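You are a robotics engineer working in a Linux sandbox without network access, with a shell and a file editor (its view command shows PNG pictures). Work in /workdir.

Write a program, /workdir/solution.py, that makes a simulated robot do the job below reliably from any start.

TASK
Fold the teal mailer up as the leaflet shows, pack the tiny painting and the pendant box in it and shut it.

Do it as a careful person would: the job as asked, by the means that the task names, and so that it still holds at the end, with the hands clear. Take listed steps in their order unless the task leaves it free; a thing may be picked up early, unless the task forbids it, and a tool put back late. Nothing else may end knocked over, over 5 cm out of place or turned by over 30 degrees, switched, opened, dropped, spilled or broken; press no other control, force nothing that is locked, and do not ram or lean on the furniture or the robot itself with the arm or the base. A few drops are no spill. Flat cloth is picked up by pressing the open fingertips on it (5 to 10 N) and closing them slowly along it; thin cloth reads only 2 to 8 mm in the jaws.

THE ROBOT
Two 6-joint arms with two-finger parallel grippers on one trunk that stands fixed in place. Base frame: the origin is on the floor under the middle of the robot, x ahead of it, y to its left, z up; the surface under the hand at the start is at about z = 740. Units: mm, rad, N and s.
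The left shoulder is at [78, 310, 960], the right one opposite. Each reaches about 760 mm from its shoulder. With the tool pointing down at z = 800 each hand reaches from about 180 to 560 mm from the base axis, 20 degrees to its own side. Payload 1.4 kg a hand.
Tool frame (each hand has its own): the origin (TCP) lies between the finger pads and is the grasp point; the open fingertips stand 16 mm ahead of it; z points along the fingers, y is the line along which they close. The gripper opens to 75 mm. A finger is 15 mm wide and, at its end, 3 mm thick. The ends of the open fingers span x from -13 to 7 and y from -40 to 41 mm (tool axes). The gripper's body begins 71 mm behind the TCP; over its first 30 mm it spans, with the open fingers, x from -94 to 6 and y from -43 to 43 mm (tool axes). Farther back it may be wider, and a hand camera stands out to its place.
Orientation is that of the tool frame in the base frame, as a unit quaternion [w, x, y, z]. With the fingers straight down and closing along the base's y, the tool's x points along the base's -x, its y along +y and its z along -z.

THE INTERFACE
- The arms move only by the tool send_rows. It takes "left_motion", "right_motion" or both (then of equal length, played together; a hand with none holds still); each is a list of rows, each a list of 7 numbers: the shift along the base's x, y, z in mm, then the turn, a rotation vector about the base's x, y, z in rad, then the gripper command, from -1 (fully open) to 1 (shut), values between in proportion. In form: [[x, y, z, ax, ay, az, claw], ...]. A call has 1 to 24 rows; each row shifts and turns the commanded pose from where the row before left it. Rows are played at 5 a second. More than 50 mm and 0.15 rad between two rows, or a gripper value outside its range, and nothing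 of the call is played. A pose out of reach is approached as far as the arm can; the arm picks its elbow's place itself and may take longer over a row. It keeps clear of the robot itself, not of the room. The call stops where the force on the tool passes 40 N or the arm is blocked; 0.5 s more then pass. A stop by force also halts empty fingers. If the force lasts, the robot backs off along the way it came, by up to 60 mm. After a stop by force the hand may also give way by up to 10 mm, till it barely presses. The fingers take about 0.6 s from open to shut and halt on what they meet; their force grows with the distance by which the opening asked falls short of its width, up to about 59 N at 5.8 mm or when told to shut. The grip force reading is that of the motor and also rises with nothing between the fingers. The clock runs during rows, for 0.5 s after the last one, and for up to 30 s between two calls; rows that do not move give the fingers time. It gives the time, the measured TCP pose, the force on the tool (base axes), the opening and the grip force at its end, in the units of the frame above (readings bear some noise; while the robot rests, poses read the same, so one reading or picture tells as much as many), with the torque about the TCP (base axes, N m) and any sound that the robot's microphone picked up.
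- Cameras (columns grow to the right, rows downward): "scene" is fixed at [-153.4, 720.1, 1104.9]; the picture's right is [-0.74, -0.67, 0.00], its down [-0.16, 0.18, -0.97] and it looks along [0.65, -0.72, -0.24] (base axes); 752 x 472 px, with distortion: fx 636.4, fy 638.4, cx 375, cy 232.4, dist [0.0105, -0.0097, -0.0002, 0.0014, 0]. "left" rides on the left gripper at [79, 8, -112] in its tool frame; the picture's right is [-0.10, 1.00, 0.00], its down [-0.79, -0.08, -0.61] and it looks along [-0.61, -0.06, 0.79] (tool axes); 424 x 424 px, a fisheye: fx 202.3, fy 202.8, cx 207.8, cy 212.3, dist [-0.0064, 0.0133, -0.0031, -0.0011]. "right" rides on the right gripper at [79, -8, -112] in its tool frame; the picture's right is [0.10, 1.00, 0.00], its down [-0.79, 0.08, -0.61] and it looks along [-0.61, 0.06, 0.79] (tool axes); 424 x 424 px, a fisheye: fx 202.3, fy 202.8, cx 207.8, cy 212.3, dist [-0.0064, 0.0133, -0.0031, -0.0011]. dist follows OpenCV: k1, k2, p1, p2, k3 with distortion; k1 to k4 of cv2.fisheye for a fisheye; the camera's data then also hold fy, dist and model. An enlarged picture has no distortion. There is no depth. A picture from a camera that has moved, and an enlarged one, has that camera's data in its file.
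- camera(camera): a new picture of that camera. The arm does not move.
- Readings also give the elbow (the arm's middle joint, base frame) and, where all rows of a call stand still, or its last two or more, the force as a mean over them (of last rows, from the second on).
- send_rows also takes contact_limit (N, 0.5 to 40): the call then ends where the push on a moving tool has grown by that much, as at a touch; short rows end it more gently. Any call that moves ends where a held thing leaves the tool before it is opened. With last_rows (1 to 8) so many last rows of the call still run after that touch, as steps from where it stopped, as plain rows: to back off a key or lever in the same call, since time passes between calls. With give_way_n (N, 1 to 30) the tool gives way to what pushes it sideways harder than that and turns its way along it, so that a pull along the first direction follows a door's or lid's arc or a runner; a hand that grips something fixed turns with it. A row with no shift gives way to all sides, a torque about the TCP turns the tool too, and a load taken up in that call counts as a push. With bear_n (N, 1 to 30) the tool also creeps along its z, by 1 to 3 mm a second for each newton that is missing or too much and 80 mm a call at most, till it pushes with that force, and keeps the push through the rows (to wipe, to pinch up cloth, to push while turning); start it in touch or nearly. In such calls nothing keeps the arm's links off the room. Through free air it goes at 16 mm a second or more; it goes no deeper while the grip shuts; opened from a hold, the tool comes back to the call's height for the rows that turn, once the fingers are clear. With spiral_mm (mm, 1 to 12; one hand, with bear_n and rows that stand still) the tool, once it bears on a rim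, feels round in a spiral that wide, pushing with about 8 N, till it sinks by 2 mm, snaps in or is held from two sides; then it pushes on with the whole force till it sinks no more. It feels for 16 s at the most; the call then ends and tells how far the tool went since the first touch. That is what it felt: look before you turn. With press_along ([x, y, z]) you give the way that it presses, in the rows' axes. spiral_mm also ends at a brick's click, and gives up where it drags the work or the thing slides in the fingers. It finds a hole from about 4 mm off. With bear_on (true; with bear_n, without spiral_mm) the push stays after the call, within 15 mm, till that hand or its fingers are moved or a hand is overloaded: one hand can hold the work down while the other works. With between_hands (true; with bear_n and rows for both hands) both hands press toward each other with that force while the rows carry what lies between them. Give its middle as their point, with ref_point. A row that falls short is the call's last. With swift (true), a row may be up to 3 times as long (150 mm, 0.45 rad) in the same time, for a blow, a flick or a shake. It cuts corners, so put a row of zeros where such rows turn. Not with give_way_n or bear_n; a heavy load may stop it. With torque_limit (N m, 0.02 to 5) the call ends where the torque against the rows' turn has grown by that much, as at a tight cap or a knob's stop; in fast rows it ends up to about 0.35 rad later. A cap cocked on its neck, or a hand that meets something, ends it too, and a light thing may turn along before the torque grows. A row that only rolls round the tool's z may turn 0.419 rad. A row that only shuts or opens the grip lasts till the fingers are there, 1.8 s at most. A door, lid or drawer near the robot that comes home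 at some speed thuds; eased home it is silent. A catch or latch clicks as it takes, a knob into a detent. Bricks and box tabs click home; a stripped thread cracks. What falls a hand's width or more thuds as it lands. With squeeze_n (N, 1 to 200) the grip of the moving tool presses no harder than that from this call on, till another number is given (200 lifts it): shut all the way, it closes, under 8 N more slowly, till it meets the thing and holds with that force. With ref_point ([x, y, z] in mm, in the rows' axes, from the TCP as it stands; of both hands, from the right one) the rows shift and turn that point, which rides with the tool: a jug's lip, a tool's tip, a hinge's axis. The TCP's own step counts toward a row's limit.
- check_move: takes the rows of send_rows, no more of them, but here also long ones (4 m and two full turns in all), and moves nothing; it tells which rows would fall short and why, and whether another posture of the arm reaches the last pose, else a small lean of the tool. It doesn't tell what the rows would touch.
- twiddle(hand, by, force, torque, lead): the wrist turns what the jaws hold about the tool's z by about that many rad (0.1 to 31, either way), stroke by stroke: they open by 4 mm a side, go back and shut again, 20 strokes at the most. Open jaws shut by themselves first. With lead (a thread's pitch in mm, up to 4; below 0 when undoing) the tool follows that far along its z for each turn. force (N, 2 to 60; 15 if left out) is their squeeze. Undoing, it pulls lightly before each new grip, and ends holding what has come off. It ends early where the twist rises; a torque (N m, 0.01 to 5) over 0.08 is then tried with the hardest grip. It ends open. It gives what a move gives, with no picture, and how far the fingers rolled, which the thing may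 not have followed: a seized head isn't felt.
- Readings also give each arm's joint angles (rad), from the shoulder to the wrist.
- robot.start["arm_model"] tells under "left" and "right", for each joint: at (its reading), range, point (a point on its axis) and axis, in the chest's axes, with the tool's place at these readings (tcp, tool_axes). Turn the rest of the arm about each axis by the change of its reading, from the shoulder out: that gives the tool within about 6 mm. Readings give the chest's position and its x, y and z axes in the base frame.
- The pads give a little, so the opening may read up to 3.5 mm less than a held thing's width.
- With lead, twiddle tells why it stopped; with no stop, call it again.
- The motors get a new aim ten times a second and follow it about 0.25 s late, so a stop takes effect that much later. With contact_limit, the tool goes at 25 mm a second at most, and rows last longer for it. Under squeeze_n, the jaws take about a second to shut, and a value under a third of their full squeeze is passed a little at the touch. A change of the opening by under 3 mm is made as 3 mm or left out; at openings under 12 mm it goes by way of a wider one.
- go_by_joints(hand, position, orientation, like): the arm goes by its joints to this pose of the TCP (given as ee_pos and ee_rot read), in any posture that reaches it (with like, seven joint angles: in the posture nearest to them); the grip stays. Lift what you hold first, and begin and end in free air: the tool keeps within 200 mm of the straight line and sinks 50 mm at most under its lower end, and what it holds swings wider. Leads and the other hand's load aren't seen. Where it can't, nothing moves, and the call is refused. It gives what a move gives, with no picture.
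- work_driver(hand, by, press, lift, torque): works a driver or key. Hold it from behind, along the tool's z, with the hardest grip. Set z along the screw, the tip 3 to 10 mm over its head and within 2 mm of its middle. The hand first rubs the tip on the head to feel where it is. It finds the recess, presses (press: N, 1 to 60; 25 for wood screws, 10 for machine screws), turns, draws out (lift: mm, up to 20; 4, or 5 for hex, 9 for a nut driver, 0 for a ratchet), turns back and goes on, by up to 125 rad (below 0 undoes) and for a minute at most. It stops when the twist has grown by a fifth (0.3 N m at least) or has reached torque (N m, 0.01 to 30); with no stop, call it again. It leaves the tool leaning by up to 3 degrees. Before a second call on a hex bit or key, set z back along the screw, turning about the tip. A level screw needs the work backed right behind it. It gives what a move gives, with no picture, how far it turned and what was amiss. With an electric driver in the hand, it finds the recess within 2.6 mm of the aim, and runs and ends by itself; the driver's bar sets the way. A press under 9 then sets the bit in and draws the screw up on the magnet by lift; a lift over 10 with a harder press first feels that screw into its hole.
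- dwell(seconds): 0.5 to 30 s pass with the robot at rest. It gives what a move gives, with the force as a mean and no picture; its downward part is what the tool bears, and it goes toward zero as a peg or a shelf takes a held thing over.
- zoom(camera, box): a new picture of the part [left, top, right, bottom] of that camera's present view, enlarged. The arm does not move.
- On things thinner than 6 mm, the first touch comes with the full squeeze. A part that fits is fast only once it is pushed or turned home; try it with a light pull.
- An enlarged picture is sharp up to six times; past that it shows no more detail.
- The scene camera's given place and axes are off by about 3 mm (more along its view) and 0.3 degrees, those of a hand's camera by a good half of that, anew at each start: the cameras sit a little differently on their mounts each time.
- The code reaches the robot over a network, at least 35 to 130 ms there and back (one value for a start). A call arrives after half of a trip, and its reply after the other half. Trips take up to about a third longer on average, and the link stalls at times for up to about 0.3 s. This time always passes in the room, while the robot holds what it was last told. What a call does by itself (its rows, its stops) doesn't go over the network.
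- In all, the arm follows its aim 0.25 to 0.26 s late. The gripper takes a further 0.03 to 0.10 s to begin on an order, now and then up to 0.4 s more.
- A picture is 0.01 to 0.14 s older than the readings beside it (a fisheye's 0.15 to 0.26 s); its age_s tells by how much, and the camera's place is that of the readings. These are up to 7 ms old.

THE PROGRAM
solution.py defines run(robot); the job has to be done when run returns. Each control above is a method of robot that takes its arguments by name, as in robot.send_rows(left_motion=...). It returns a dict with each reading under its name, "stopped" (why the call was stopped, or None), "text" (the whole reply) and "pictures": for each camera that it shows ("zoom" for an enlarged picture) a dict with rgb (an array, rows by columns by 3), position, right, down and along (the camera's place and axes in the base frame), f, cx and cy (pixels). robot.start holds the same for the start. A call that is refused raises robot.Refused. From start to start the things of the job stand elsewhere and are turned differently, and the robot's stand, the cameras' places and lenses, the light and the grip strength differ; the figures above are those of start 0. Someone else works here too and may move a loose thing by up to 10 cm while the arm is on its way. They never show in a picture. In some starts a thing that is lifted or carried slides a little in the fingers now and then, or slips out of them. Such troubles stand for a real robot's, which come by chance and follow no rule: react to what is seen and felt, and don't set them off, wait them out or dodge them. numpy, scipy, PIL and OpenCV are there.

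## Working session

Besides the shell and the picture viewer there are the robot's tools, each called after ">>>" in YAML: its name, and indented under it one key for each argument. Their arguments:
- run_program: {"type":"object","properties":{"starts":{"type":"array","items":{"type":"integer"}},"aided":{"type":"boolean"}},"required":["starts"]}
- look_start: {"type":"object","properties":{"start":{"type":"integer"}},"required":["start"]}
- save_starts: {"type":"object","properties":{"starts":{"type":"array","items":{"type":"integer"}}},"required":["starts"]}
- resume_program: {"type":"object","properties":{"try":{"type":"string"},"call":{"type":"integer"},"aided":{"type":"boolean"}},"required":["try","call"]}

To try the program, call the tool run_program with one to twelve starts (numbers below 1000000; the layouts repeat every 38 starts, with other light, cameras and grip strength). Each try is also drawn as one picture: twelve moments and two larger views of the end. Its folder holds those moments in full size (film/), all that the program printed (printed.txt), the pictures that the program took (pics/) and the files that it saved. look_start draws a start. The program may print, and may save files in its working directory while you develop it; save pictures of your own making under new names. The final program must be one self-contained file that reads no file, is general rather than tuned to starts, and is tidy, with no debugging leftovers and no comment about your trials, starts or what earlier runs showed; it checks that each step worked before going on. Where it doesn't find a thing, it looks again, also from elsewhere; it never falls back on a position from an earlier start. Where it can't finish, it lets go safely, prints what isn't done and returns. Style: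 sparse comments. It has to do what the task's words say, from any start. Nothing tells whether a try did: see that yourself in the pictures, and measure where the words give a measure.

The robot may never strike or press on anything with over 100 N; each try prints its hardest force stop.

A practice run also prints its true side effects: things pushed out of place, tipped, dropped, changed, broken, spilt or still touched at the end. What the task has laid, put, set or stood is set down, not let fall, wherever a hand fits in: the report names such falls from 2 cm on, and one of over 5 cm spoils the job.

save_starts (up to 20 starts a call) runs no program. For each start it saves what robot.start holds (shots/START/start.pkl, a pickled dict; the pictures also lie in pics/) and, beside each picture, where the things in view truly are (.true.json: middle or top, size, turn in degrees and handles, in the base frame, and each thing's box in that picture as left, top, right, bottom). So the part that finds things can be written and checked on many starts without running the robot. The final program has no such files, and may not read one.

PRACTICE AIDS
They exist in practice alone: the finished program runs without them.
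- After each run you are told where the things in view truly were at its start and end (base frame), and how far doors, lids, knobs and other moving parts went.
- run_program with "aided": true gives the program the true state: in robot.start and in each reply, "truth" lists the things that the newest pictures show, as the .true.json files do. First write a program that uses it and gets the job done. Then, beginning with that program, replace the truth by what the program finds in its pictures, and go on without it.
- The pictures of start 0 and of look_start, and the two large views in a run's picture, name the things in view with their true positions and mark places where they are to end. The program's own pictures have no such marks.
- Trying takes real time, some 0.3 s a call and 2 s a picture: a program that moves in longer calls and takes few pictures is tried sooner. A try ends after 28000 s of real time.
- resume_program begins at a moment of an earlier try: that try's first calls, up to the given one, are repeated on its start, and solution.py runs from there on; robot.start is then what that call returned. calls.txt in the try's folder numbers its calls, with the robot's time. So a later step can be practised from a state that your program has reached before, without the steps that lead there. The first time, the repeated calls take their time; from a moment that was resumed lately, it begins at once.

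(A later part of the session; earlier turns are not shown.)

```bash
cd /workdir && for d in runs/066_start*; do echo "== $d"; cat $d/log.txt; done
```

```text
== runs/066_start38
0 == survey t=0
   offset [0.7 0.4 0. ] edge 292.0
39   item painting [702.0, 85.0, 748.0] -174.0 t0 | err [3.8 3.8 9. ]
39   item pendant box [518.0, -297.0, 749.0] 158.0 t0 | err [ 3.6 -2.4  1. ]
40 == clear_table t=48
TROUBLE the painting is out of reach ['  File "/workdir/dev/drive.py", line 51, in drive', '                                                                            ~~~~~~~~~~~^^^^^', '    lean = pick_up(job, arm, name)', "    raise Trouble(f'the {name} is out of reach')"]
41   peek trouble d[0 0 0] t0  | 
== runs/066_start42
0 == survey t=0
   offset [5.5 3.2 0. ] edge 204.0
39   item painting [344.0, 207.0, 748.0] 21.0 t0 | err [-2.6  2.1  1.5]
39   item pendant box [411.0, -436.0, 749.0] -134.0 t0 | err [ 3.3 -4.3  0.5]
40 == clear_table t=49
44   item painting [399.0, 226.0, 748.0] 21.0 t0 | err [-2.3 -0.   1.5]
48   item painting [399.0, 226.0, 748.0] 21.0 t0 | err [-0.8  1.5  0.8]
51   peek gripped d[0 0 -0] t0  | 
59   item painting [514.0, 395.0, 748.0] 0.0 t0 | err [1.3 2.6 0. ]
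63   item pendant box [411.0, -436.0, 749.0] -134.0 t0 | err [ -0.7  10.1 -89.5]
67   item pendant box [411.0, -436.0, 749.0] -134.0 t0 | err [ 4.3 -4.2 -1. ]
71   item pendant box [411.0, -436.0, 749.0] -134.0 t0 | err [  0.    9.3 -88.8]
75   item pendant box [411.0, -436.0, 749.0] -134.0 t0 | err [ 4.5 -3.9  0.5]
79   item pendant box [411.0, -436.0, 749.0] -134.0 t0 | err [ -0.5   9.3 -88. ]
83   item pendant box [411.0, -436.0, 749.0] -134.0 t0 | err [ 4.5 -3.9  0.5]
TROUBLE the pendant box could not be picked up ['  File "/workdir/dev/drive.py", line 51, in drive', '                                                                            ~~~~~~~~~~~^^^^^', '    lean = pick_up(job, arm, name)', "    raise Trouble(f'the {name} could not be picked up')"]
84   peek trouble d[0 0 -0] t0  | 
== runs/066_start43
0 == survey t=0
   offset [-0.3 -0.6  0. ] edge 292.0
39   item painting [520.0, 313.0, 748.0] -130.0 t0 | err [-1.2  2.6  1. ]
39   item pendant box [666.0, -204.0, 749.0] -121.0 t0 | err [ 6.1 -1.4  4. ]
40 == clear_table t=48
44   item painting [520.0, 313.0, 748.0] -130.0 t0 | err [1.1 2.6 1. ]
47   peek gripped d[0 0 0] t0  | 
55   item painting [520.0, 400.0, 748.0] -180.0 t0 | err [3.2 3.6 1.5]
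TROUBLE the pendant box is out of reach ['  File "/workdir/dev/drive.py", line 51, in drive', '                                                                            ~~~~~~~~~~~^^^^^', '    lean = pick_up(job, arm, name)', "    raise Trouble(f'the {name} is out of reach')"]
56   peek trouble d[0 0 0] t0  | 
== runs/066_start44
0 == survey t=0
10 TEXT right hand out of reach, approached as far as the arm can: row 4 (row 4: the arm would meet the other arm; short by 4.0 mm and 0.017 rad)
   offset [ 3.9 -2.9  0. ] edge 196.0
39   item painting [465.0, 251.0, 748.0] -107.0 t0 | err [-0.4 -0.3  2. ]
39   item pendant box [300.0, -279.0, 749.0] -21.0 t0 | err [-0.3 -2.6  0. ]
40 == clear_table t=53
44   item painting [465.0, 251.0, 748.0] -107.0 t0 | err [-0.8  4.7  2. ]
47   peek gripped d[0 0 0] t0  | 
51   item painting [465.0, 251.0, 748.0] -107.0 t0 | err [ 0.9 -0.7 -0.2]
55   item painting [465.0, 251.0, 748.0] -107.0 t0 | err [ -6.5 -23.6   0.5]
59   item painting [465.0, 251.0, 748.0] -107.0 t0 | err None
63   item painting [465.0, 251.0, 748.0] -107.0 t0 | err [-0.8  1.  -1.8]
67   item painting [465.0, 251.0, 748.0] -107.0 t0 | err [1.2 1.  0.5]
70   peek gripped d[0 0 0] t0  | 
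74   item painting [465.0, 251.0, 748.0] -107.0 t0 | err [ 0.5 -0.7  0.5]
78   item painting [465.0, 251.0, 748.0] -107.0 t0 | err [ 0.5 -0.7  0.5]
81   peek gripped d[0 0 0] t0  | 
85   item painting [465.0, 251.0, 748.0] -107.0 t0 | err None
89   item painting [465.0, 251.0, 748.0] -107.0 t0 | err [-0.4  1.   0.5]
93   item painting [465.0, 251.0, 748.0] -107.0 t0 | err [-0.4  2.2  2. ]
96   peek gripped d[0 0 0] t0  | 
100   item painting [465.0, 251.0, 748.0] -107.0 t0 | err [ 0.9 -1.1 -1. ]
TROUBLE the painting could not be picked up ['  File "/workdir/dev/drive.py", line 51, in drive', '                                                                            ~~~~~~~~~~~^^^^^', '    lean = pick_up(job, arm, name)', "    raise Trouble(f'the {name} could not be picked up')"]
101   peek trouble d[0 0 0] t0  | 
```

```bash
cd /workdir && wc -l parts/*.py dev/drive.py && cat parts/10_base.py
```

```text
  350 parts/10_base.py
  105 parts/20_mailer.py
  192 parts/30_vision.py
  125 parts/35_table.py
  100 parts/40_eyes.py
   95 parts/50_hand.py
   64 parts/60_job.py
  111 parts/65_goods.py
  117 parts/70_drag.py
  131 parts/75_walls.py
  193 parts/80_sides.py
  160 parts/85_shut.py
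    7 parts/90_run.py
   60 dev/drive.py
 1810 total
"""Fold the teal mailer, pack the painting and the pendant box in it, and shut it.

Units are mm, N, s and degrees; joint angles are in rad.
"""
from collections import namedtuple

import cv2
import numpy as np
from scipy import ndimage
from scipy.optimize import least_squares

TABLE = 740.0
X, Y, Z = np.eye(3)
NONE = np.zeros(3)


class Trouble(Exception):
    """A step did not come out as planned."""


# ---------------------------------------------------------------- geometry

def vec(*values):
    return np.array(values, float)


def norm(v):
    return float(np.linalg.norm(v))


def unit(v):
    return v / norm(v)


def sin(degrees):
    return np.sin(np.radians(degrees))


def cos(degrees):
    return np.cos(np.radians(degrees))


def wrap(degrees, period=360):
    return (degrees + period / 2) % period - period / 2


def heading(degrees):
    return vec(cos(degrees), sin(degrees), 0)


def bearing(v):
    return np.degrees(np.arctan2(v[1], v[0]))


def matrix(rotation_vector):
    return cv2.Rodrigues(np.asarray(rotation_vector, float))[0]


def rotvec(R):
    return cv2.Rodrigues(R)[0].ravel()


def turn(axis, degrees):
    return matrix(np.radians(degrees) * axis)


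def ramp(start, end, step):
    """Even steps from start to end, both included."""
    return np.linspace(start, end, int(np.ceil(abs(end - start) / step)) + 1)


# ---------------------------------------------------------------- arms
# The hand's place is the point midway between its fingertips. Its "horn" is the bulge of
# the gripper along the tool's -x; the camera sits on the opposite side.

JOINT_RANGE = np.array([[-2.583, 3.019], [-1.536, 2.059], [0.035, 3.054],
                        [-1.536, 1.536], [0.035, 3.107], [-2.059, 2.059]])
JOINT_STIFFNESS = vec(80, 80, 80, 10, 10, 10) * 1000
JOINT_FRICTION, LOAD_FRICTION = np.radians([0.43, 0.16, 0.15, 0.51, 0.62, 0.59]), 0.13
JOINT_SAG = np.radians([0, 0, -0.2, 0, 0, 0])
BACKLASH = np.radians([0.12, 0.07, 0.02, 0.07, 0.1, 0.12])
# An arm's errors: joint offsets, the hand's tilt, the wrist's shift and its gradient, the camera's seat.
USUAL_ERROR = np.r_[np.radians([0, 0.2, 0.25, 0.55, 0, 0, 0, -0.8, 0]), 1, 1.3, 2.7,
                    1.5, -0.9, -4.6, 0, 1, 1.2, 2.2, 0.9, 1.5, 1.2, 0, -1.2, 0, 0, 0]
ERROR_SPREAD = np.r_[np.radians([0.2, 0.2, 0.2, 1.5, 1.5, 1.5, 0.2, 0.4, 0.05]), 5.4, 3.8, 1,
                     [0.75] * 9, [1.7] * 3, [0.0035] * 3]
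UPPER_ARM, FOREARM = 264.0, np.hypot(245, 60)
WRIST_TO_TIP = vec(44, 0, 182.3)
TIP_AHEAD = 16.0
FULL_WIDTH = 75.0
DOWN = np.diag([-1.0, 1, -1])
TOOL_BALLS = np.array([[0, 0, -8, 10], [-15, 0, -45, 32], [-20, 35, -100, 32], [-20, -35, -100, 32],
                       [-68, 35, -100, 32], [-68, -35, -100, 32], [-44, 0, -145, 40], [79, 0, -128, 22]])

Pose = namedtuple('Pose', 'p R width force', defaults=(0.0, NONE))


def tool(horn, azimuth=0, lean=0):
    """Fingers down with the horn toward `horn`, then the wrist leant toward `azimuth`."""
    return turn(heading(azimuth + 90), lean) @ turn(Z, horn) @ DOWN


def tool_along(fingers, horn):
    z, x = unit(fingers), -unit(horn)
    return np.stack([x, np.cross(z, x), z], 1)


def arm_base(side):
    return vec(60, 300 * side, 960)


def links(side, q):
    """Shoulder, elbow, forearm's end, wrist, fingertips and the tool's orientation."""
    R = matrix(-side * q[0] * Z)
    shoulder = arm_base(side) + 20 * R[:, 0]
    R = R @ matrix(q[1] * Y)
    elbow = shoulder + UPPER_ARM * R[:, 2]
    R = R @ matrix((q[2] - np.pi / 2) * Y)
    end = elbow + R @ vec(245, 0, 60)
    R = R @ matrix((q[3] - np.pi / 2) * Y)
    wrist = end - 74 * R[:, 2]
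    R = R @ matrix(side * (q[4] - np.pi / 2) * X) @ matrix(side * q[5] * Z) @ DOWN
    return shoulder, elbow, end, wrist, wrist + R @ WRIST_TO_TIP, R


def forward(side, q):
    return links(side, q)[-2:]


def inverse(side, p, R):
    """Joint angles for a pose and their least margin to a limit, negative if out of reach."""
    wrist = p - R @ WRIST_TO_TIP - arm_base(side)
    swing = np.arctan2(wrist[1], wrist[0])
    M = matrix(-swing * Z) @ R @ DOWN
    roll, pitch = -np.arcsin(np.clip(M[1, 2], -1, 1)), np.arctan2(M[0, 2], M[2, 2])
    N = (matrix(pitch * Y) @ matrix(roll * X)).T @ M
    out = np.hypot(wrist[0], wrist[1]) - 20 + 74 * np.sin(pitch)
    up = wrist[2] + 74 * np.cos(pitch)
    span = np.hypot(out, up)
    bend = np.arccos(np.clip((span ** 2 - UPPER_ARM ** 2 - FOREARM ** 2) / (2 * UPPER_ARM * FOREARM), -1, 1))
    q2 = np.arctan2(out, up) - np.arctan2(FOREARM * np.sin(bend), UPPER_ARM + FOREARM * np.cos(bend))
    q3 = bend + np.arctan2(60, 245)
    q = vec(-side * swing, q2, q3, pitch + np.pi - q2 - q3, np.pi / 2 + side * roll,
            side * np.arctan2(N[1, 0], N[0, 0]))
    return q, min(np.min(q - JOINT_RANGE[:, 0]), np.min(JOINT_RANGE[:, 1] - q), (UPPER_ARM + FOREARM - span) / 100)


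def torques(side, q, force):
    """The joint torques that carry the arm, and those that push the fingertips with a force."""
    def work(q):
        _, elbow, end, wrist, p, R = links(side, q)
        return vec((3.8 * elbow + 27.3 * end + 3.1 * wrist + 667 * R[:, 2])[2], force @ p)

    return (np.array([work(q + d) for d in 1e-5 * np.eye(6)]) - work(q)).T / 1e-5


def arm_balls(side, q):
    """Centres and radii of balls that cover the hand and forearm."""
    _, elbow, end, wrist, p, R = links(side, q)
    arm = [wrist, end, (2 * end + elbow) / 3, (end + 2 * elbow) / 3, elbow]
    return np.vstack([p + TOOL_BALLS[:, :3] @ R.T, arm]), np.r_[TOOL_BALLS[:, 3], [42] * 5]


def platform_gap(centres, radii):
    return np.min(np.linalg.norm(centres - np.clip(centres, (-85, -440, 815), (158, 440, 860)), axis=1) - radii)


def clearance(side, q):
    """The gap between the arm and the table or the robot's own platform."""
    centres, radii = arm_balls(side, q)
    return min(np.min(centres[:, 2] - TABLE - radii), platform_gap(centres, radii))


def read_joints(reading, name):
    return np.delete(np.array(reading[name + '_joint angles'], float), 2)


def read_pose(reading, name):
    w, *axis = reading[name + '_ee_rot']
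    R = matrix(2 * np.arctan2(norm(axis), w) * unit(vec(*axis)))
    return np.array(reading[name + '_ee_pos']) + TIP_AHEAD * R[:, 2], R


def blend(a, b, t):
    R = matrix(t * rotvec(b.R @ a.R.T)) @ a.R
    return Pose(a.p + t * (b.p - a.p), R, a.width + t * (b.width - a.width), a.force + t * (b.force - a.force))


class Arm:
    """Turns true hand poses into commands that allow for the arm's errors, friction and softness."""

    def __init__(self, name, reading):
        self.name, self.side = name, 1 if name == 'left' else -1
        self.error = USUAL_ERROR
        self.read(reading)
        self.width = self.opening
        self.rest()
        self.sent = read_pose(reading, name)

    def read(self, reading):
        self.q = read_joints(reading, self.name)
        self.opening = reading[self.name + '_gripper_width']

    def rest(self):
        self.aim, self.command, self.way, self.force = self.q, self.q, np.zeros(6), NONE

    def distortion(self):
        """The hand's tilt, and the matrix and shift that take the wrist to where it truly is."""
        mirror = vec(1, self.side, 1)
        gradient = self.error[12:21].reshape(3, 3) / 200
        shift = mirror * (self.error[9:12] - gradient @ vec(300, 200, 1000))
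        return matrix(self.error[6:9] * mirror * self.side), np.eye(3) + gradient * np.outer(mirror, mirror), shift

    def place(self, q):
        tilt, stretch, shift = self.distortion()
        *_, wrist, _, R = links(self.side, q + self.error[:6])
        return stretch @ wrist + shift + tilt @ R @ WRIST_TO_TIP, tilt @ R

    def joints(self, pose):
        tilt, stretch, shift = self.distortion()
        wrist, R = np.linalg.solve(stretch, pose.p - pose.R @ WRIST_TO_TIP - shift), tilt.T @ pose.R
        q, margin = inverse(self.side, wrist + R @ WRIST_TO_TIP, R)
        return q - self.error[:6], margin

    def reach(self, pose):
        return self.joints(pose)[1]

    def link_angles(self):
        return self.q - BACKLASH * self.way

    def pose(self):
        return Pose(*self.place(self.link_angles()), self.opening)

    def goal(self):
        return Pose(*self.place(self.aim), self.width, self.force)

    def steer(self, pose):
        """Take a pose as the next aim and give the joint command that leads there."""
        aim = self.joints(pose)[0]
        self.way = np.clip(self.way + (aim - self.aim) / np.radians(0.12), -1, 1)
        self.aim, self.width, self.force = aim, pose.width, pose.force
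        weight, push = torques(self.side, aim, pose.force) / JOINT_STIFFNESS
        friction = JOINT_FRICTION + LOAD_FRICTION * np.abs(weight + push)
        command = aim + JOINT_SAG + push + self.way * (friction + BACKLASH)
        self.command = np.clip(command, JOINT_RANGE[:, 0] + 0.005, JOINT_RANGE[:, 1] - 0.005)
        return self.command, pose.width

    def trim(self):
        """In free air, take up the drift between the robot's commanded place and the sum of the rows."""
        miss = links(self.side, self.link_angles())[3] - links(self.side, self.aim)[3]
        self.sent = self.sent[0] + 0.2 * miss + 0.6 * (miss - np.clip(miss, -4, 4)), self.sent[1]

    def row(self, command, width):
        (p0, R0), (p, R) = self.sent, forward(self.side, command)
        self.sent = p, R
        shift = p - p0 - TIP_AHEAD * (R[:, 2] - R0[:, 2])
        return np.r_[shift, rotvec(R @ R0.T), np.clip(1 - 2 * width / FULL_WIDTH, -1, 1)]


class Body:
    """Both arms, moved together."""

    def __init__(self, robot):
        self.robot = robot
        self.left, self.right = self.arms = [Arm(name, robot.start) for name in ('left', 'right')]
        self.clicks = 0

    def note(self, reply):
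        for arm in self.arms:
            arm.read(reply)
        self.clicks += str(reply.get('heard', '')).count('click')

    def wait(self, seconds):
        self.note(self.robot.dwell(seconds=seconds))

    def send(self, commands, **options):
        """Play joint commands. Gives the number of the one at which the call was stopped, if it was."""
        rows, source = {arm: [] for arm in commands}, []
        for i, step in enumerate(zip(*commands.values())):
            step = [arm.row(*command) for arm, command in zip(commands, step)]
            parts = 1 + int(max(max(norm(row[:3]) / 49, norm(row[3:6]) / 0.148) for row in step))
            source += [i] * parts
            for arm, row in zip(commands, step):
                rows[arm] += [[*(row[:6] / parts).tolist(), float(row[6])]] * parts
        for first in range(0, len(source), 24):
            motions = {arm.name + '_motion': rows[arm][first:first + 24] for arm in rows}
            reply = self.robot.send_rows(**motions, **options)
            self.note(reply)
            for arm in commands:
                if arm.name + ' hand out of reach' in reply['text'] and first + 24 >= len(source):
                    arm.sent = forward(arm.side, arm.q + arm.command - arm.aim)
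            if reply['stopped']:
                for arm in self.arms:
                    arm.sent = forward(arm.side, arm.q)
                if 'left the tool' not in reply['stopped']:
                    for arm in self.arms:
                        arm.rest()
                    raise Trouble(reply['stopped'].split(';')[0])
                return source[min(first + int(reply['stopped'].split()[3]) - 1, len(source) - 1)]
        return None

    def play(self, paths, **options):
        """Play one pose a row for each arm."""
        for arm, path in paths.items():
            if min(arm.reach(pose) for pose in path) < 0:
                raise Trouble(f'the {arm.name} hand cannot reach')
        count = max(len(path) for path in paths.values())
        commands = {arm: [arm.steer(pose) for pose in path + path[-1:] * (count - len(path))]
                    for arm, path in paths.items()}
        for _ in range(4):
            stop = self.send(commands, **options)
            if stop is None:
                return
            # A stop for a slipping grip drops the commands of both arms: take them up again.
            commands = {arm: commands[arm][stop:] if arm in commands else [(arm.command, arm.width)] * (count - stop)
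                        for arm in self.arms}
            count -= stop
        raise Trouble('the grip keeps slipping')

    def move(self, keys, step=25, rows=1, **options):
        """Straight moves through each arm's poses, with at least `rows` rows to each."""
        paths = {arm: [arm.goal()] for arm in keys}
        for i in range(max(len(poses) for poses in keys.values())):
            legs = {arm: (paths[arm][-1], poses[min(i, len(poses) - 1)]) for arm, poses in keys.items()}
            length = max(max(norm(b.p - a.p) / step, norm(rotvec(b.R @ a.R.T)) / 0.1) for a, b in legs.values())
            count = max(rows, int(np.ceil(length)))
            for arm, (a, b) in legs.items():
                paths[arm] += [blend(a, b, (k + 1) / count) for k in range(count)]
        self.play({arm: path[1:] for arm, path in paths.items()}, **options)

    def swing(self, goals, step=35, **options):
        """Free moves by the joints, arched where the hand would otherwise sag below its ends."""
        paths = {}
        for arm, goal in goals.items():
            q0, (q1, margin) = arm.aim, arm.joints(goal)
            if margin < 0:
                raise Trouble(f'the {arm.name} hand cannot reach')
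            poses = [arm.place(q0 + t * (q1 - q0)) for t in np.linspace(0, 1, 9)]
            length = max(max(norm(b[0] - a[0]) / step, norm(rotvec(b[1] @ a[1].T)) / 0.13)
                         for a, b in zip(poses, poses[1:]))
            times = np.linspace(0, 1, 3 + int(8 * length))[1:]
            wanted = min(clearance(arm.side, q0), clearance(arm.side, q1), 50) - 5
            for arch in np.arange(0, 0.5, 0.04):
                path = [q0 + t * (q1 - q0) - 4 * t * (1 - t) * arch * vec(0, 1, 0, 0, 0, 0) for t in times]
                if min(clearance(arm.side, q) for q in path) > wanted:
                    break
            paths[arm] = [Pose(*arm.place(q), goal.width) for q in path]
        self.play(paths, **options)
        for arm in goals:
            arm.trim()
```

```bash
cd /workdir && cat parts/20_mailer.py parts/30_vision.py parts/35_table.py
```

```text
# ---------------------------------------------------------------- the mailer
# Its frame lies under the middle of its base: x toward a side wall (sign +1 or -1), y toward the lid.

CARD = 3.0
Panel = namedtuple('Panel', 'parent hinge outward outline')


def arc(x, y, radius, start, end):
    return [(x + radius * cos(a), y + radius * sin(a)) for a in np.linspace(start, end, 6)]


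def symmetric(half):
    return half + [(-x, y) for x, y in half[::-1] if x]


def make_panels():
    panels = {
        'base': Panel(None, NONE, NONE, symmetric([(88.3, -54), (88.3, 54)])),
        'front': Panel('base', -54 * Y, -Y, symmetric(arc(0, -113, 10.5, 90, 0) + [(85.5, -113), (85.5, -54)])),
        'back': Panel('base', 54 * Y, Y, symmetric([(85.5, 54), (85.5, 113)])),
        'lid': Panel('back', 113 * Y, Y, symmetric([(77.5, 113), (77.5, 217.5)])),
        'tuck': Panel('lid', 217.5 * Y, Y, symmetric([(71.7, 217.5)] + arc(49.2, 248, 22.5, 0, 90)))}
    ear = [(85, 57.3), (131.7, 57.3), (134.7, 60.5), (134.7, 95.2), (110, 109.3), (85, 111)]
    end = [(154, 50.8), (211.5, 47.8), (211.5, 40), (213.8, 38), (213.8, 19), (211.5, 17)]
    wing = [(77, 114.5), (86, 117.8), (96.7, 124.3), (108.5, 134.8), (118.4, 147.6), (126.6, 161.5),
            (126.6, 194), (77, 211.6)]
    for s in (1, -1):
        for name, parent, hinge, outline in [
                ('front ear', 'front', 85, [(x, -y) for x, y in ear]),
                ('back ear', 'back', 85, ear),
                ('outer', 'base', 88.3, [(88.3, -55), (147.3, -55), (147.3, 55), (88.3, 55)]),
                ('top', ('outer', s), 147.3, [(147.3, -51), (154, -51), (154, 51), (147.3, 51)]),
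                ('inner', ('top', s), 154, end + [(x, -y) for x, y in end[::-1]]),
                ('wing', 'lid', 77, wing)]:
            panels[name, s] = Panel(parent, s * hinge * X, s * X, [(s * x, y) for x, y in outline])
    return panels


PANELS = make_panels()


class Mailer:
    """The mailer's place and the angles of its creases, by name."""

    def __init__(self, values=()):
        self.values = dict.fromkeys(['x', 'y', 'yaw', *PANELS], 0.0)
        self.values.update(values)

    def __getitem__(self, name):
        return self.values[name]

    def but(self, changes):
        return Mailer({**self.values, **changes})

    @property
    def origin(self):
        return vec(self['x'], self['y'], TABLE)

    @property
    def axes(self):
        return turn(Z, self['yaw'])

    @property
    def middle(self):
        """The middle of the flat blank."""
        return self.origin + self.axes @ (65 * Y)

    def frames(self):
        """For each panel, the motion that takes it from the flat blank to the room."""
        frames = {'base': (self.axes, self.origin)}
        for name, panel in PANELS.items():
            if panel.parent:
                R0, t0 = frames[panel.parent]
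                R = turn(vec(panel.outward[1], -panel.outward[0], 0), self[name])
                hinge = panel.hinge + CARD / 2 * Z
                frames[name] = R0 @ R, R0 @ (hinge - R @ hinge) + t0
        return frames

    def spot(self, name, x, y):
        R, t = self.frames()[name]
        return R @ vec(x, y, CARD / 2) + t


def rim_points(outline, spacing):
    """Points round an outline, anticlockwise, and its outward normals there."""
    corners = np.array(outline, float)
    if cv2.contourArea(corners.astype(np.float32), True) < 0:
        corners = corners[::-1]
    points, normals = [], []
    for a, b in zip(corners, np.roll(corners, -1, 0)):
        count = int(norm(b - a) / spacing) + 1
        along = unit(b - a)
        points += [(*(a + (b - a) * k / count), 0) for k in range(count)]
        normals += [(along[1], -along[0], 0)] * count
    return np.array(points), np.array(normals)


RIMS = {name: rim_points(panel.outline, 4) for name, panel in PANELS.items()}
ROUGH_RIMS = {name: rim_points(panel.outline, 30) for name, panel in PANELS.items()}


def carried_by(hinge, name):
    return name is not None and (name == hinge or carried_by(hinge, PANELS[name].parent))


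# ---------------------------------------------------------------- pictures

def camera_pose(picture):
    u, _, vt = np.linalg.svd(np.stack([picture['right'], picture['down'], picture['along']], 1))
    return np.array(picture['position'], float), u @ vt


def nudged(p, R, change):
    """A pose shifted and turned (rad) in the room's axes."""
    return p + change[:3], matrix(change[3:]) @ R


class View:
    """A picture, sorted into teal card, table and neither, with its camera."""

    def __init__(self, picture, origin, axes):
        self.origin, self.axes = origin, axes
        self.focal = vec(picture['f'], picture.get('fy', picture['f']))
        self.centre = vec(picture['cx'], picture['cy'])
        self.fisheye = picture.get('model') == 'fisheye'
        self.distortion = picture.get('dist')
        self.rgb = cv2.GaussianBlur(np.asarray(picture['rgb'], np.float32), (0, 0), 0.7)
        red, green, blue = self.rgb.transpose(2, 0, 1)
        self.signal = np.maximum(np.minimum(green, 0.65 * green + 0.35 * blue) - 0.85 * red, 0)
        self.teal = np.clip((self.signal / (green + 10) - 0.2) / 0.12, 0, 1)
        warm = (np.minimum(red - blue, 2.5 * (green - blue)) / (red + 10) - 0.12) / 0.08
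        self.table = np.clip(warm, 0, 1) * np.clip((red - 45) / 45, 0, 1) * (red > 0.95 * green)
        self.evidence = cv2.resize(self.teal - self.table, None, fx=0.5, fy=0.5, interpolation=cv2.INTER_AREA)

    def project(self, points):
        x, y, z = np.moveaxis((points - self.origin) @ self.axes, -1, 0)
        if self.fisheye:
            r = np.hypot(x, y) + 1e-9
            angle = np.minimum(np.arctan2(r, z), 1.7)
            scale = angle * np.polyval([*self.distortion[::-1], 1], angle ** 2) / r
            return np.stack([x * scale, y * scale], -1) * self.focal + self.centre
        x, y = x / np.maximum(z, 1), y / np.maximum(z, 1)
        if self.distortion is not None:
            k1, k2, p1, p2, k3 = self.distortion
            r2 = np.minimum(x * x + y * y, 2)
            scale = np.polyval([k3, k2, k1, 1], r2)
            x, y = (x * scale + 2 * p1 * x * y + p2 * (r2 + 2 * x * x),
                    y * scale + 2 * p2 * x * y + p1 * (r2 + 2 * y * y))
        return np.stack([x, y], -1) * self.focal + self.centre

    def pixel_size(self, point):
        return norm(point - self.origin) / self.focal[0]


def sample(image, pixels):
    pixels = pixels.astype(np.float32)
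    return cv2.remap(image, pixels[..., 0], pixels[..., 1], cv2.INTER_LINEAR)


def fill(shape, polygons):
    mask = np.zeros(shape, np.uint8)
    for polygon in polygons:
        cv2.fillPoly(mask, [np.rint(np.clip(polygon, -2000, 2000) * 8).astype(np.int32)], 1, shift=3)
    return mask


def faces(view, frames, rims):
    """The rim of each panel's face that is turned to the camera."""
    found = []
    for name, (R, t) in frames.items():
        level = CARD if (view.origin - t) @ R[:, 2] > CARD / 2 else 0
        found.append(rims[name][0] @ R.T + (t + level * R[:, 2]))
    return np.concatenate(found), np.cumsum([len(points) for points in found])[:-1]


def silhouette(view, frames):
    points, cuts = faces(view, frames, ROUGH_RIMS)
    return fill(view.evidence.shape, np.split(view.project(points) / 2 - 0.25, cuts))


def agreement(views, mailer):
    """The teal area that this mailer would cover in the views, less the table that it would hide."""
    frames = mailer.frames()
    return sum(cv2.sumElems(view.evidence * silhouette(view, frames))[0] * view.weight for view in views)


def search(score, values, steps, rounds):
    """Pattern search for the best score, with the steps halved after each round."""
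    best = score(values)
    for scale in 0.5 ** np.arange(rounds):
        for _ in range(8):
            before = best
            for step in np.diag(steps * scale):
                for trial in (values + step, values - step):
                    result = score(trial)
                    if result > best:
                        values, best = trial, result
                        break
            if best == before:
                break
    return best, values


def climb(views, mailer, steps, rounds=4):
    """The best agreement that the named values can give, and the mailer that gives it."""
    best, values = search(lambda values: agreement(views, mailer.but(dict(zip(steps, values)))),
                          vec(*(mailer[name] for name in steps)), vec(*steps.values()), rounds)
    return best, mailer.but(dict(zip(steps, values)))


def teal_edges(view, pixels, normals, radius):
    """How far along each normal the teal ends, and where such an end was seen at all."""
    along = np.arange(-radius - 3, radius + 8.01, 0.5)
    line = pixels[:, None] + along[:, None] * normals[:, None]
    teal, signal, table = (sample(image, line) for image in (view.teal, view.signal, view.table))
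    count = len(along) - 22

    def mean(values, *shifts):
        return sum(values[:, shift:shift + count] for shift in shifts) / len(shifts)

    inside, offsets = mean(signal, 0, 1, 2), along[6:6 + count]
    seen = ((mean(teal, 0, 1, 2) > 0.7) & (mean(teal, 11, 12, 13) < 0.3)
            & (np.maximum(mean(table, 12, 14), mean(table, 20, 22)) > 0.3))
    score = seen * (mean(signal, 4) - mean(signal, 8)) / (inside + 3) * (1 - 0.4 * np.abs(offsets) / radius)
    best, each = score.argmax(1), np.arange(len(pixels))
    profile = signal[each[:, None], best[:, None] + np.arange(2, 11)] / (inside[each, best, None] + 1e-6)
    return offsets[best] - 2.25 + 0.5 * np.clip(profile, 0, 1.1).sum(1), score[each, best] > 0.2


def outline_errors(view, frames, radius):
    """Points on the mailer's silhouette, their panels, their pixels per mm of shift, and their errors."""
    points, cuts = faces(view, frames, RIMS)
    outward = np.concatenate([RIMS[name][1] @ R.T for name, (R, _) in frames.items()])
    tangent = np.concatenate([np.cross(Z, RIMS[name][1]) @ R.T for name, (R, _) in frames.items()])
    panel = np.searchsorted(cuts, np.arange(len(points)), 'right')
    pixels = view.project(points)
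    mask = fill(view.teal.shape, np.split(pixels, cuts)).astype(np.float32)
    normals = (view.project(points + tangent) - pixels)[:, ::-1] * (1, -1)
    normals /= np.linalg.norm(normals, axis=1, keepdims=True) + 1e-9
    normals *= np.sign(np.sum((view.project(points + outward) - pixels) * normals, 1))[:, None]
    probe = sample(mask, pixels[:, None] + vec(-3, 2.5, 5)[:, None] * normals[:, None])
    keep = (probe[:, 0] > 0.9) & (probe[:, 1:].sum(1) < 0.1)
    points, panel, pixels, normals = points[keep], panel[keep], pixels[keep], normals[keep]
    if not keep.any():
        return points, panel, points, np.zeros(0)
    errors, seen = teal_edges(view, pixels, normals, radius)
    gradient = np.stack([np.sum((view.project(points + d) - pixels) * normals, 1) for d in (X, Y, Z)], 1)
    return points[seen], panel[seen], gradient[seen], errors[seen]


def align(views, mailer, spread, camera_spread, radii=(12, 8, 5, 4, 3, 3)):
    """Fit the mailer's outline to the teal edges, letting the named values and the cameras give.

    Gives the mailer, the cameras' changes, the covariance of both, and the edge points that agree.
    """
    names, start = list(spread), mailer
    homes = [(view.origin, view.axes) for view in views]
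    prior = 1 / np.r_[list(spread.values()), np.tile(np.repeat(camera_spread, 3), len(views))] ** 2
    change = np.zeros(len(prior))
    for radius in radii:
        frames = mailer.frames()
        H, g, agreeing = np.diag(prior), -prior * change, 0
        for i, view in enumerate(views):
            points, panel, gradient, errors = outline_errors(view, frames, radius)
            J = np.zeros((len(points), len(prior)))
            for k, name in enumerate(names):
                if name in ('x', 'y'):
                    J[:, k] = gradient[:, 'xy'.index(name)]
                    continue
                name = 'base' if name == 'yaw' else name
                (R, t), hinge = frames[name], PANELS[name]
                axis = Z if name == 'base' else R @ np.cross(hinge.outward, Z)
                moved = np.array([carried_by(name, other) for other in frames])[panel]
                lever = points - R @ (hinge.hinge + CARD / 2 * Z) - t
                J[:, k] = moved * np.radians(np.cross(lever, gradient) @ axis)
            first = len(names) + 6 * i
            J[:, first:first + 6] = -np.hstack([gradient, np.cross(points - view.origin, gradient)])
            weights = 1 / (1 + (4 * errors / radius) ** 2) / 2.0 ** 2
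            H += J.T @ (J * weights[:, None])
            g += J.T @ (weights * errors)
            agreeing += np.sum(np.abs(errors) < 1.2)
        change += np.linalg.solve(H, g)
        mailer = start.but({name: start[name] + d for name, d in zip(names, change)})
        shifts = change[len(names):].reshape(-1, 6)
        for view, home, shift in zip(views, homes, shifts):
            view.origin, view.axes = nudged(*home, shift)
    for view, home in zip(views, homes):
        view.origin, view.axes = home
    return mailer, shifts, np.linalg.inv(H), agreeing


def fit_mailer(views, guess, creases):
    _, mailer = climb(views, guess, {'x': 8, 'y': 8, 'yaw': 4, **dict.fromkeys(creases, 10)}, 3)
    spread = {'x': 20, 'y': 20, 'yaw': 10, **{name: 12 if name in creases else 1.5 for name in PANELS if name != 'base'}}
    return align(views, mailer, spread, (1.0, 0.003), (8, 5, 4, 3, 3))[0]


# ---------------------------------------------------------------- the table and the goods

CELL = 4.0
GRID = np.stack(np.meshgrid(np.arange(80, 860, CELL), np.arange(-640, 640, CELL), TABLE, indexing='ij'), -1)[:, :, 0]
GOODS = {'painting': vec(76, 51, 17), 'pendant box': vec(70, 48, 18)}
Item = namedtuple('Item', 'name p yaw')


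def cells(points):
    """Column and row in GRID."""
    return (points[..., 1::-1] - GRID[0, 0, 1::-1]) / CELL


def footprint(mailer):
    return fill(GRID.shape[:2], [cells(ROUGH_RIMS[name][0] @ R.T + t) for name, (R, t) in mailer.frames().items()])


def distance_to(mask):
    return ndimage.distance_transform_edt(mask == 0) * CELL


def tints(rgb):
    """Brightness, blueness and greenness."""
    red, green, blue = np.moveaxis(np.log(rgb + 8), -1, 0)
    return np.stack([np.maximum(red, blue), blue - red, green - (red + blue) / 2], -1)


def mosaic(views, height):
    """The tints of a level plane seen from above, relative to the bare table; NaN where only the robot shows."""
    layers = []
    for view in views:
        pixels = view.project(GRID + height * Z)
        layer, bare = tints(sample(view.rgb, pixels)), sample(view.table, pixels) > 0.9
        bare &= (GRID[..., 0] > 300) & (np.abs(GRID[..., 1]) < 500)
        if bare.sum() > 200:
            layer -= np.median(layer[bare], 0)
            layer[layer[..., 0] < -1.2] = np.nan
            layers.append(layer)
    if not layers:
        raise Trouble('the table does not show')
    return np.ma.median(np.ma.masked_invalid(layers), 0).filled(np.nan)


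def local_table(tint):
    """The bare table's tints round each cell, which change with the light."""
    bare = (np.abs(tint) < (0.6, 0.25, 0.12)).all(-1, keepdims=True)
    local = 0
    for _ in range(2):
        local = (ndimage.gaussian_filter(np.where(bare, tint, 0), (12, 12, 0))
                 / (ndimage.gaussian_filter(bare * 1.0, (12, 12, 0)) + 1e-3))
        bare = bare & (np.abs(tint - local)[..., 1:2] < 0.08)
    return local


def likeness(name, tint):
    """From 1 for the item's colour to -1 for the table's, given tints relative to the table."""
    bright, blue, green = np.moveaxis(np.nan_to_num(tint, nan=-9), -1, 0)
    bare = np.clip((0.13 - np.hypot(blue, 0.7 * green)) / 0.05, 0, 1)
    if name == 'painting':
        own = np.clip((-green - 0.25) / 0.15, 0, 1) * (bright > -1.5)
    else:
        own = np.clip((blue - 0.12) / 0.05, 0, 1) * (np.abs(green) < 0.25) * (bright > -0.5)
    return own - bare * (bright > -1.0)


class Table:
    """The table's near edge, and the distance of each cell from the leaflet."""

    def __init__(self, views, blank):
        tint = mosaic(views, 0)
        profile = np.percentile(np.nan_to_num(tint[:85, np.abs(GRID[0, :, 1]) < 480, 0], nan=-1.2), 60, 1)
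        self.edge = GRID[max(np.flatnonzero(profile[4:] - profile[:-4] > 0.17), default=0), 0, 0]
        odd = np.nan_to_num(np.linalg.norm((tint - local_table(tint))[..., 1:], axis=-1)) > 0.16
        odd &= (distance_to(footprint(blank)) > 10) & (GRID[..., 0] > self.edge + 20) & (np.abs(GRID[..., 1]) < 480)
        labels, count = ndimage.label(ndimage.binary_opening(odd, iterations=2))
        leaflet = np.isin(labels, np.flatnonzero(np.bincount(labels.ravel())[1:] * CELL ** 2 > 15000) + 1)
        leaflet[-1] = True
        self.room = distance_to(leaflet)

    def to_leaflet(self, points):
        return ndimage.map_coordinates(self.room, np.moveaxis(cells(points)[..., ::-1], -1, 0), order=1, mode='nearest')


def corners(item):
    box = np.array([(x, y, z) for z in (0, 1) for x, y in ((-0.5, -0.5), (0.5, -0.5), (0.5, 0.5), (-0.5, 0.5))])
    return item.p + (box * GOODS[item.name]) @ turn(Z, item.yaw).T


def find_item(name, views, allowed):
    """The item's place among the allowed cells, or None."""
    size = GOODS[name]
    tint = mosaic(views, size[2])
    table = local_table(tint)
    like = likeness(name, tint - table)
    score = ndimage.gaussian_filter(like, 3.5) - 0.7 * ndimage.gaussian_filter(np.maximum(like, 0), 14)
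    cell = np.unravel_index(np.argmax(np.where(allowed, score, -9)), score.shape)
    if score[cell] < 0.1:
        return None
    p, patches = GRID[cell], []
    ring = p + np.array([radius * heading(a) for a in range(0, 360, 6) for radius in (60, 70, 80)])
    for view in sorted(views, key=lambda view: view.pixel_size(p)):
        pixels = view.project(ring[None])
        bare = sample(view.table, pixels) > 0.9
        if bare.mean() > 0.3 and len(patches) < 4:
            evidence = likeness(name, tints(view.rgb) - np.median(tints(sample(view.rgb, pixels))[bare], 0))
            if sample(evidence.astype(np.float32), view.project(p + size * (ring[None] - p + 70 * Z) / 250)).mean() > 0.3:
                patches.append((view, cv2.resize(evidence.astype(np.float32), None, fx=2, fy=2)))

    def agree(values):
        points = corners(Item(name, vec(*values[:2], TABLE), values[2]))
        total = 0
        for view, evidence in patches:
            hull = cv2.convexHull((2 * view.project(points) + 0.5).astype(np.float32))[:, 0]
            low, high = np.maximum(hull.min(0).astype(int) - 1, 0), np.maximum(hull.max(0).astype(int) + 2, 1)
            patch = evidence[low[1]:high[1], low[0]:high[0]]
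            total += np.sum(patch * fill(patch.shape, [hull - low])) if patch.size else 0
        return total

    if not patches:
        return None
    fits = [search(agree, vec(*p[:2], yaw), vec(6, 6, 12), 5) for yaw in range(0, 180, 45)]
    x, y, yaw = max(fits, key=lambda fit: fit[0])[1]
    return Item(name, vec(x, y, TABLE), wrap(yaw, 180))
```

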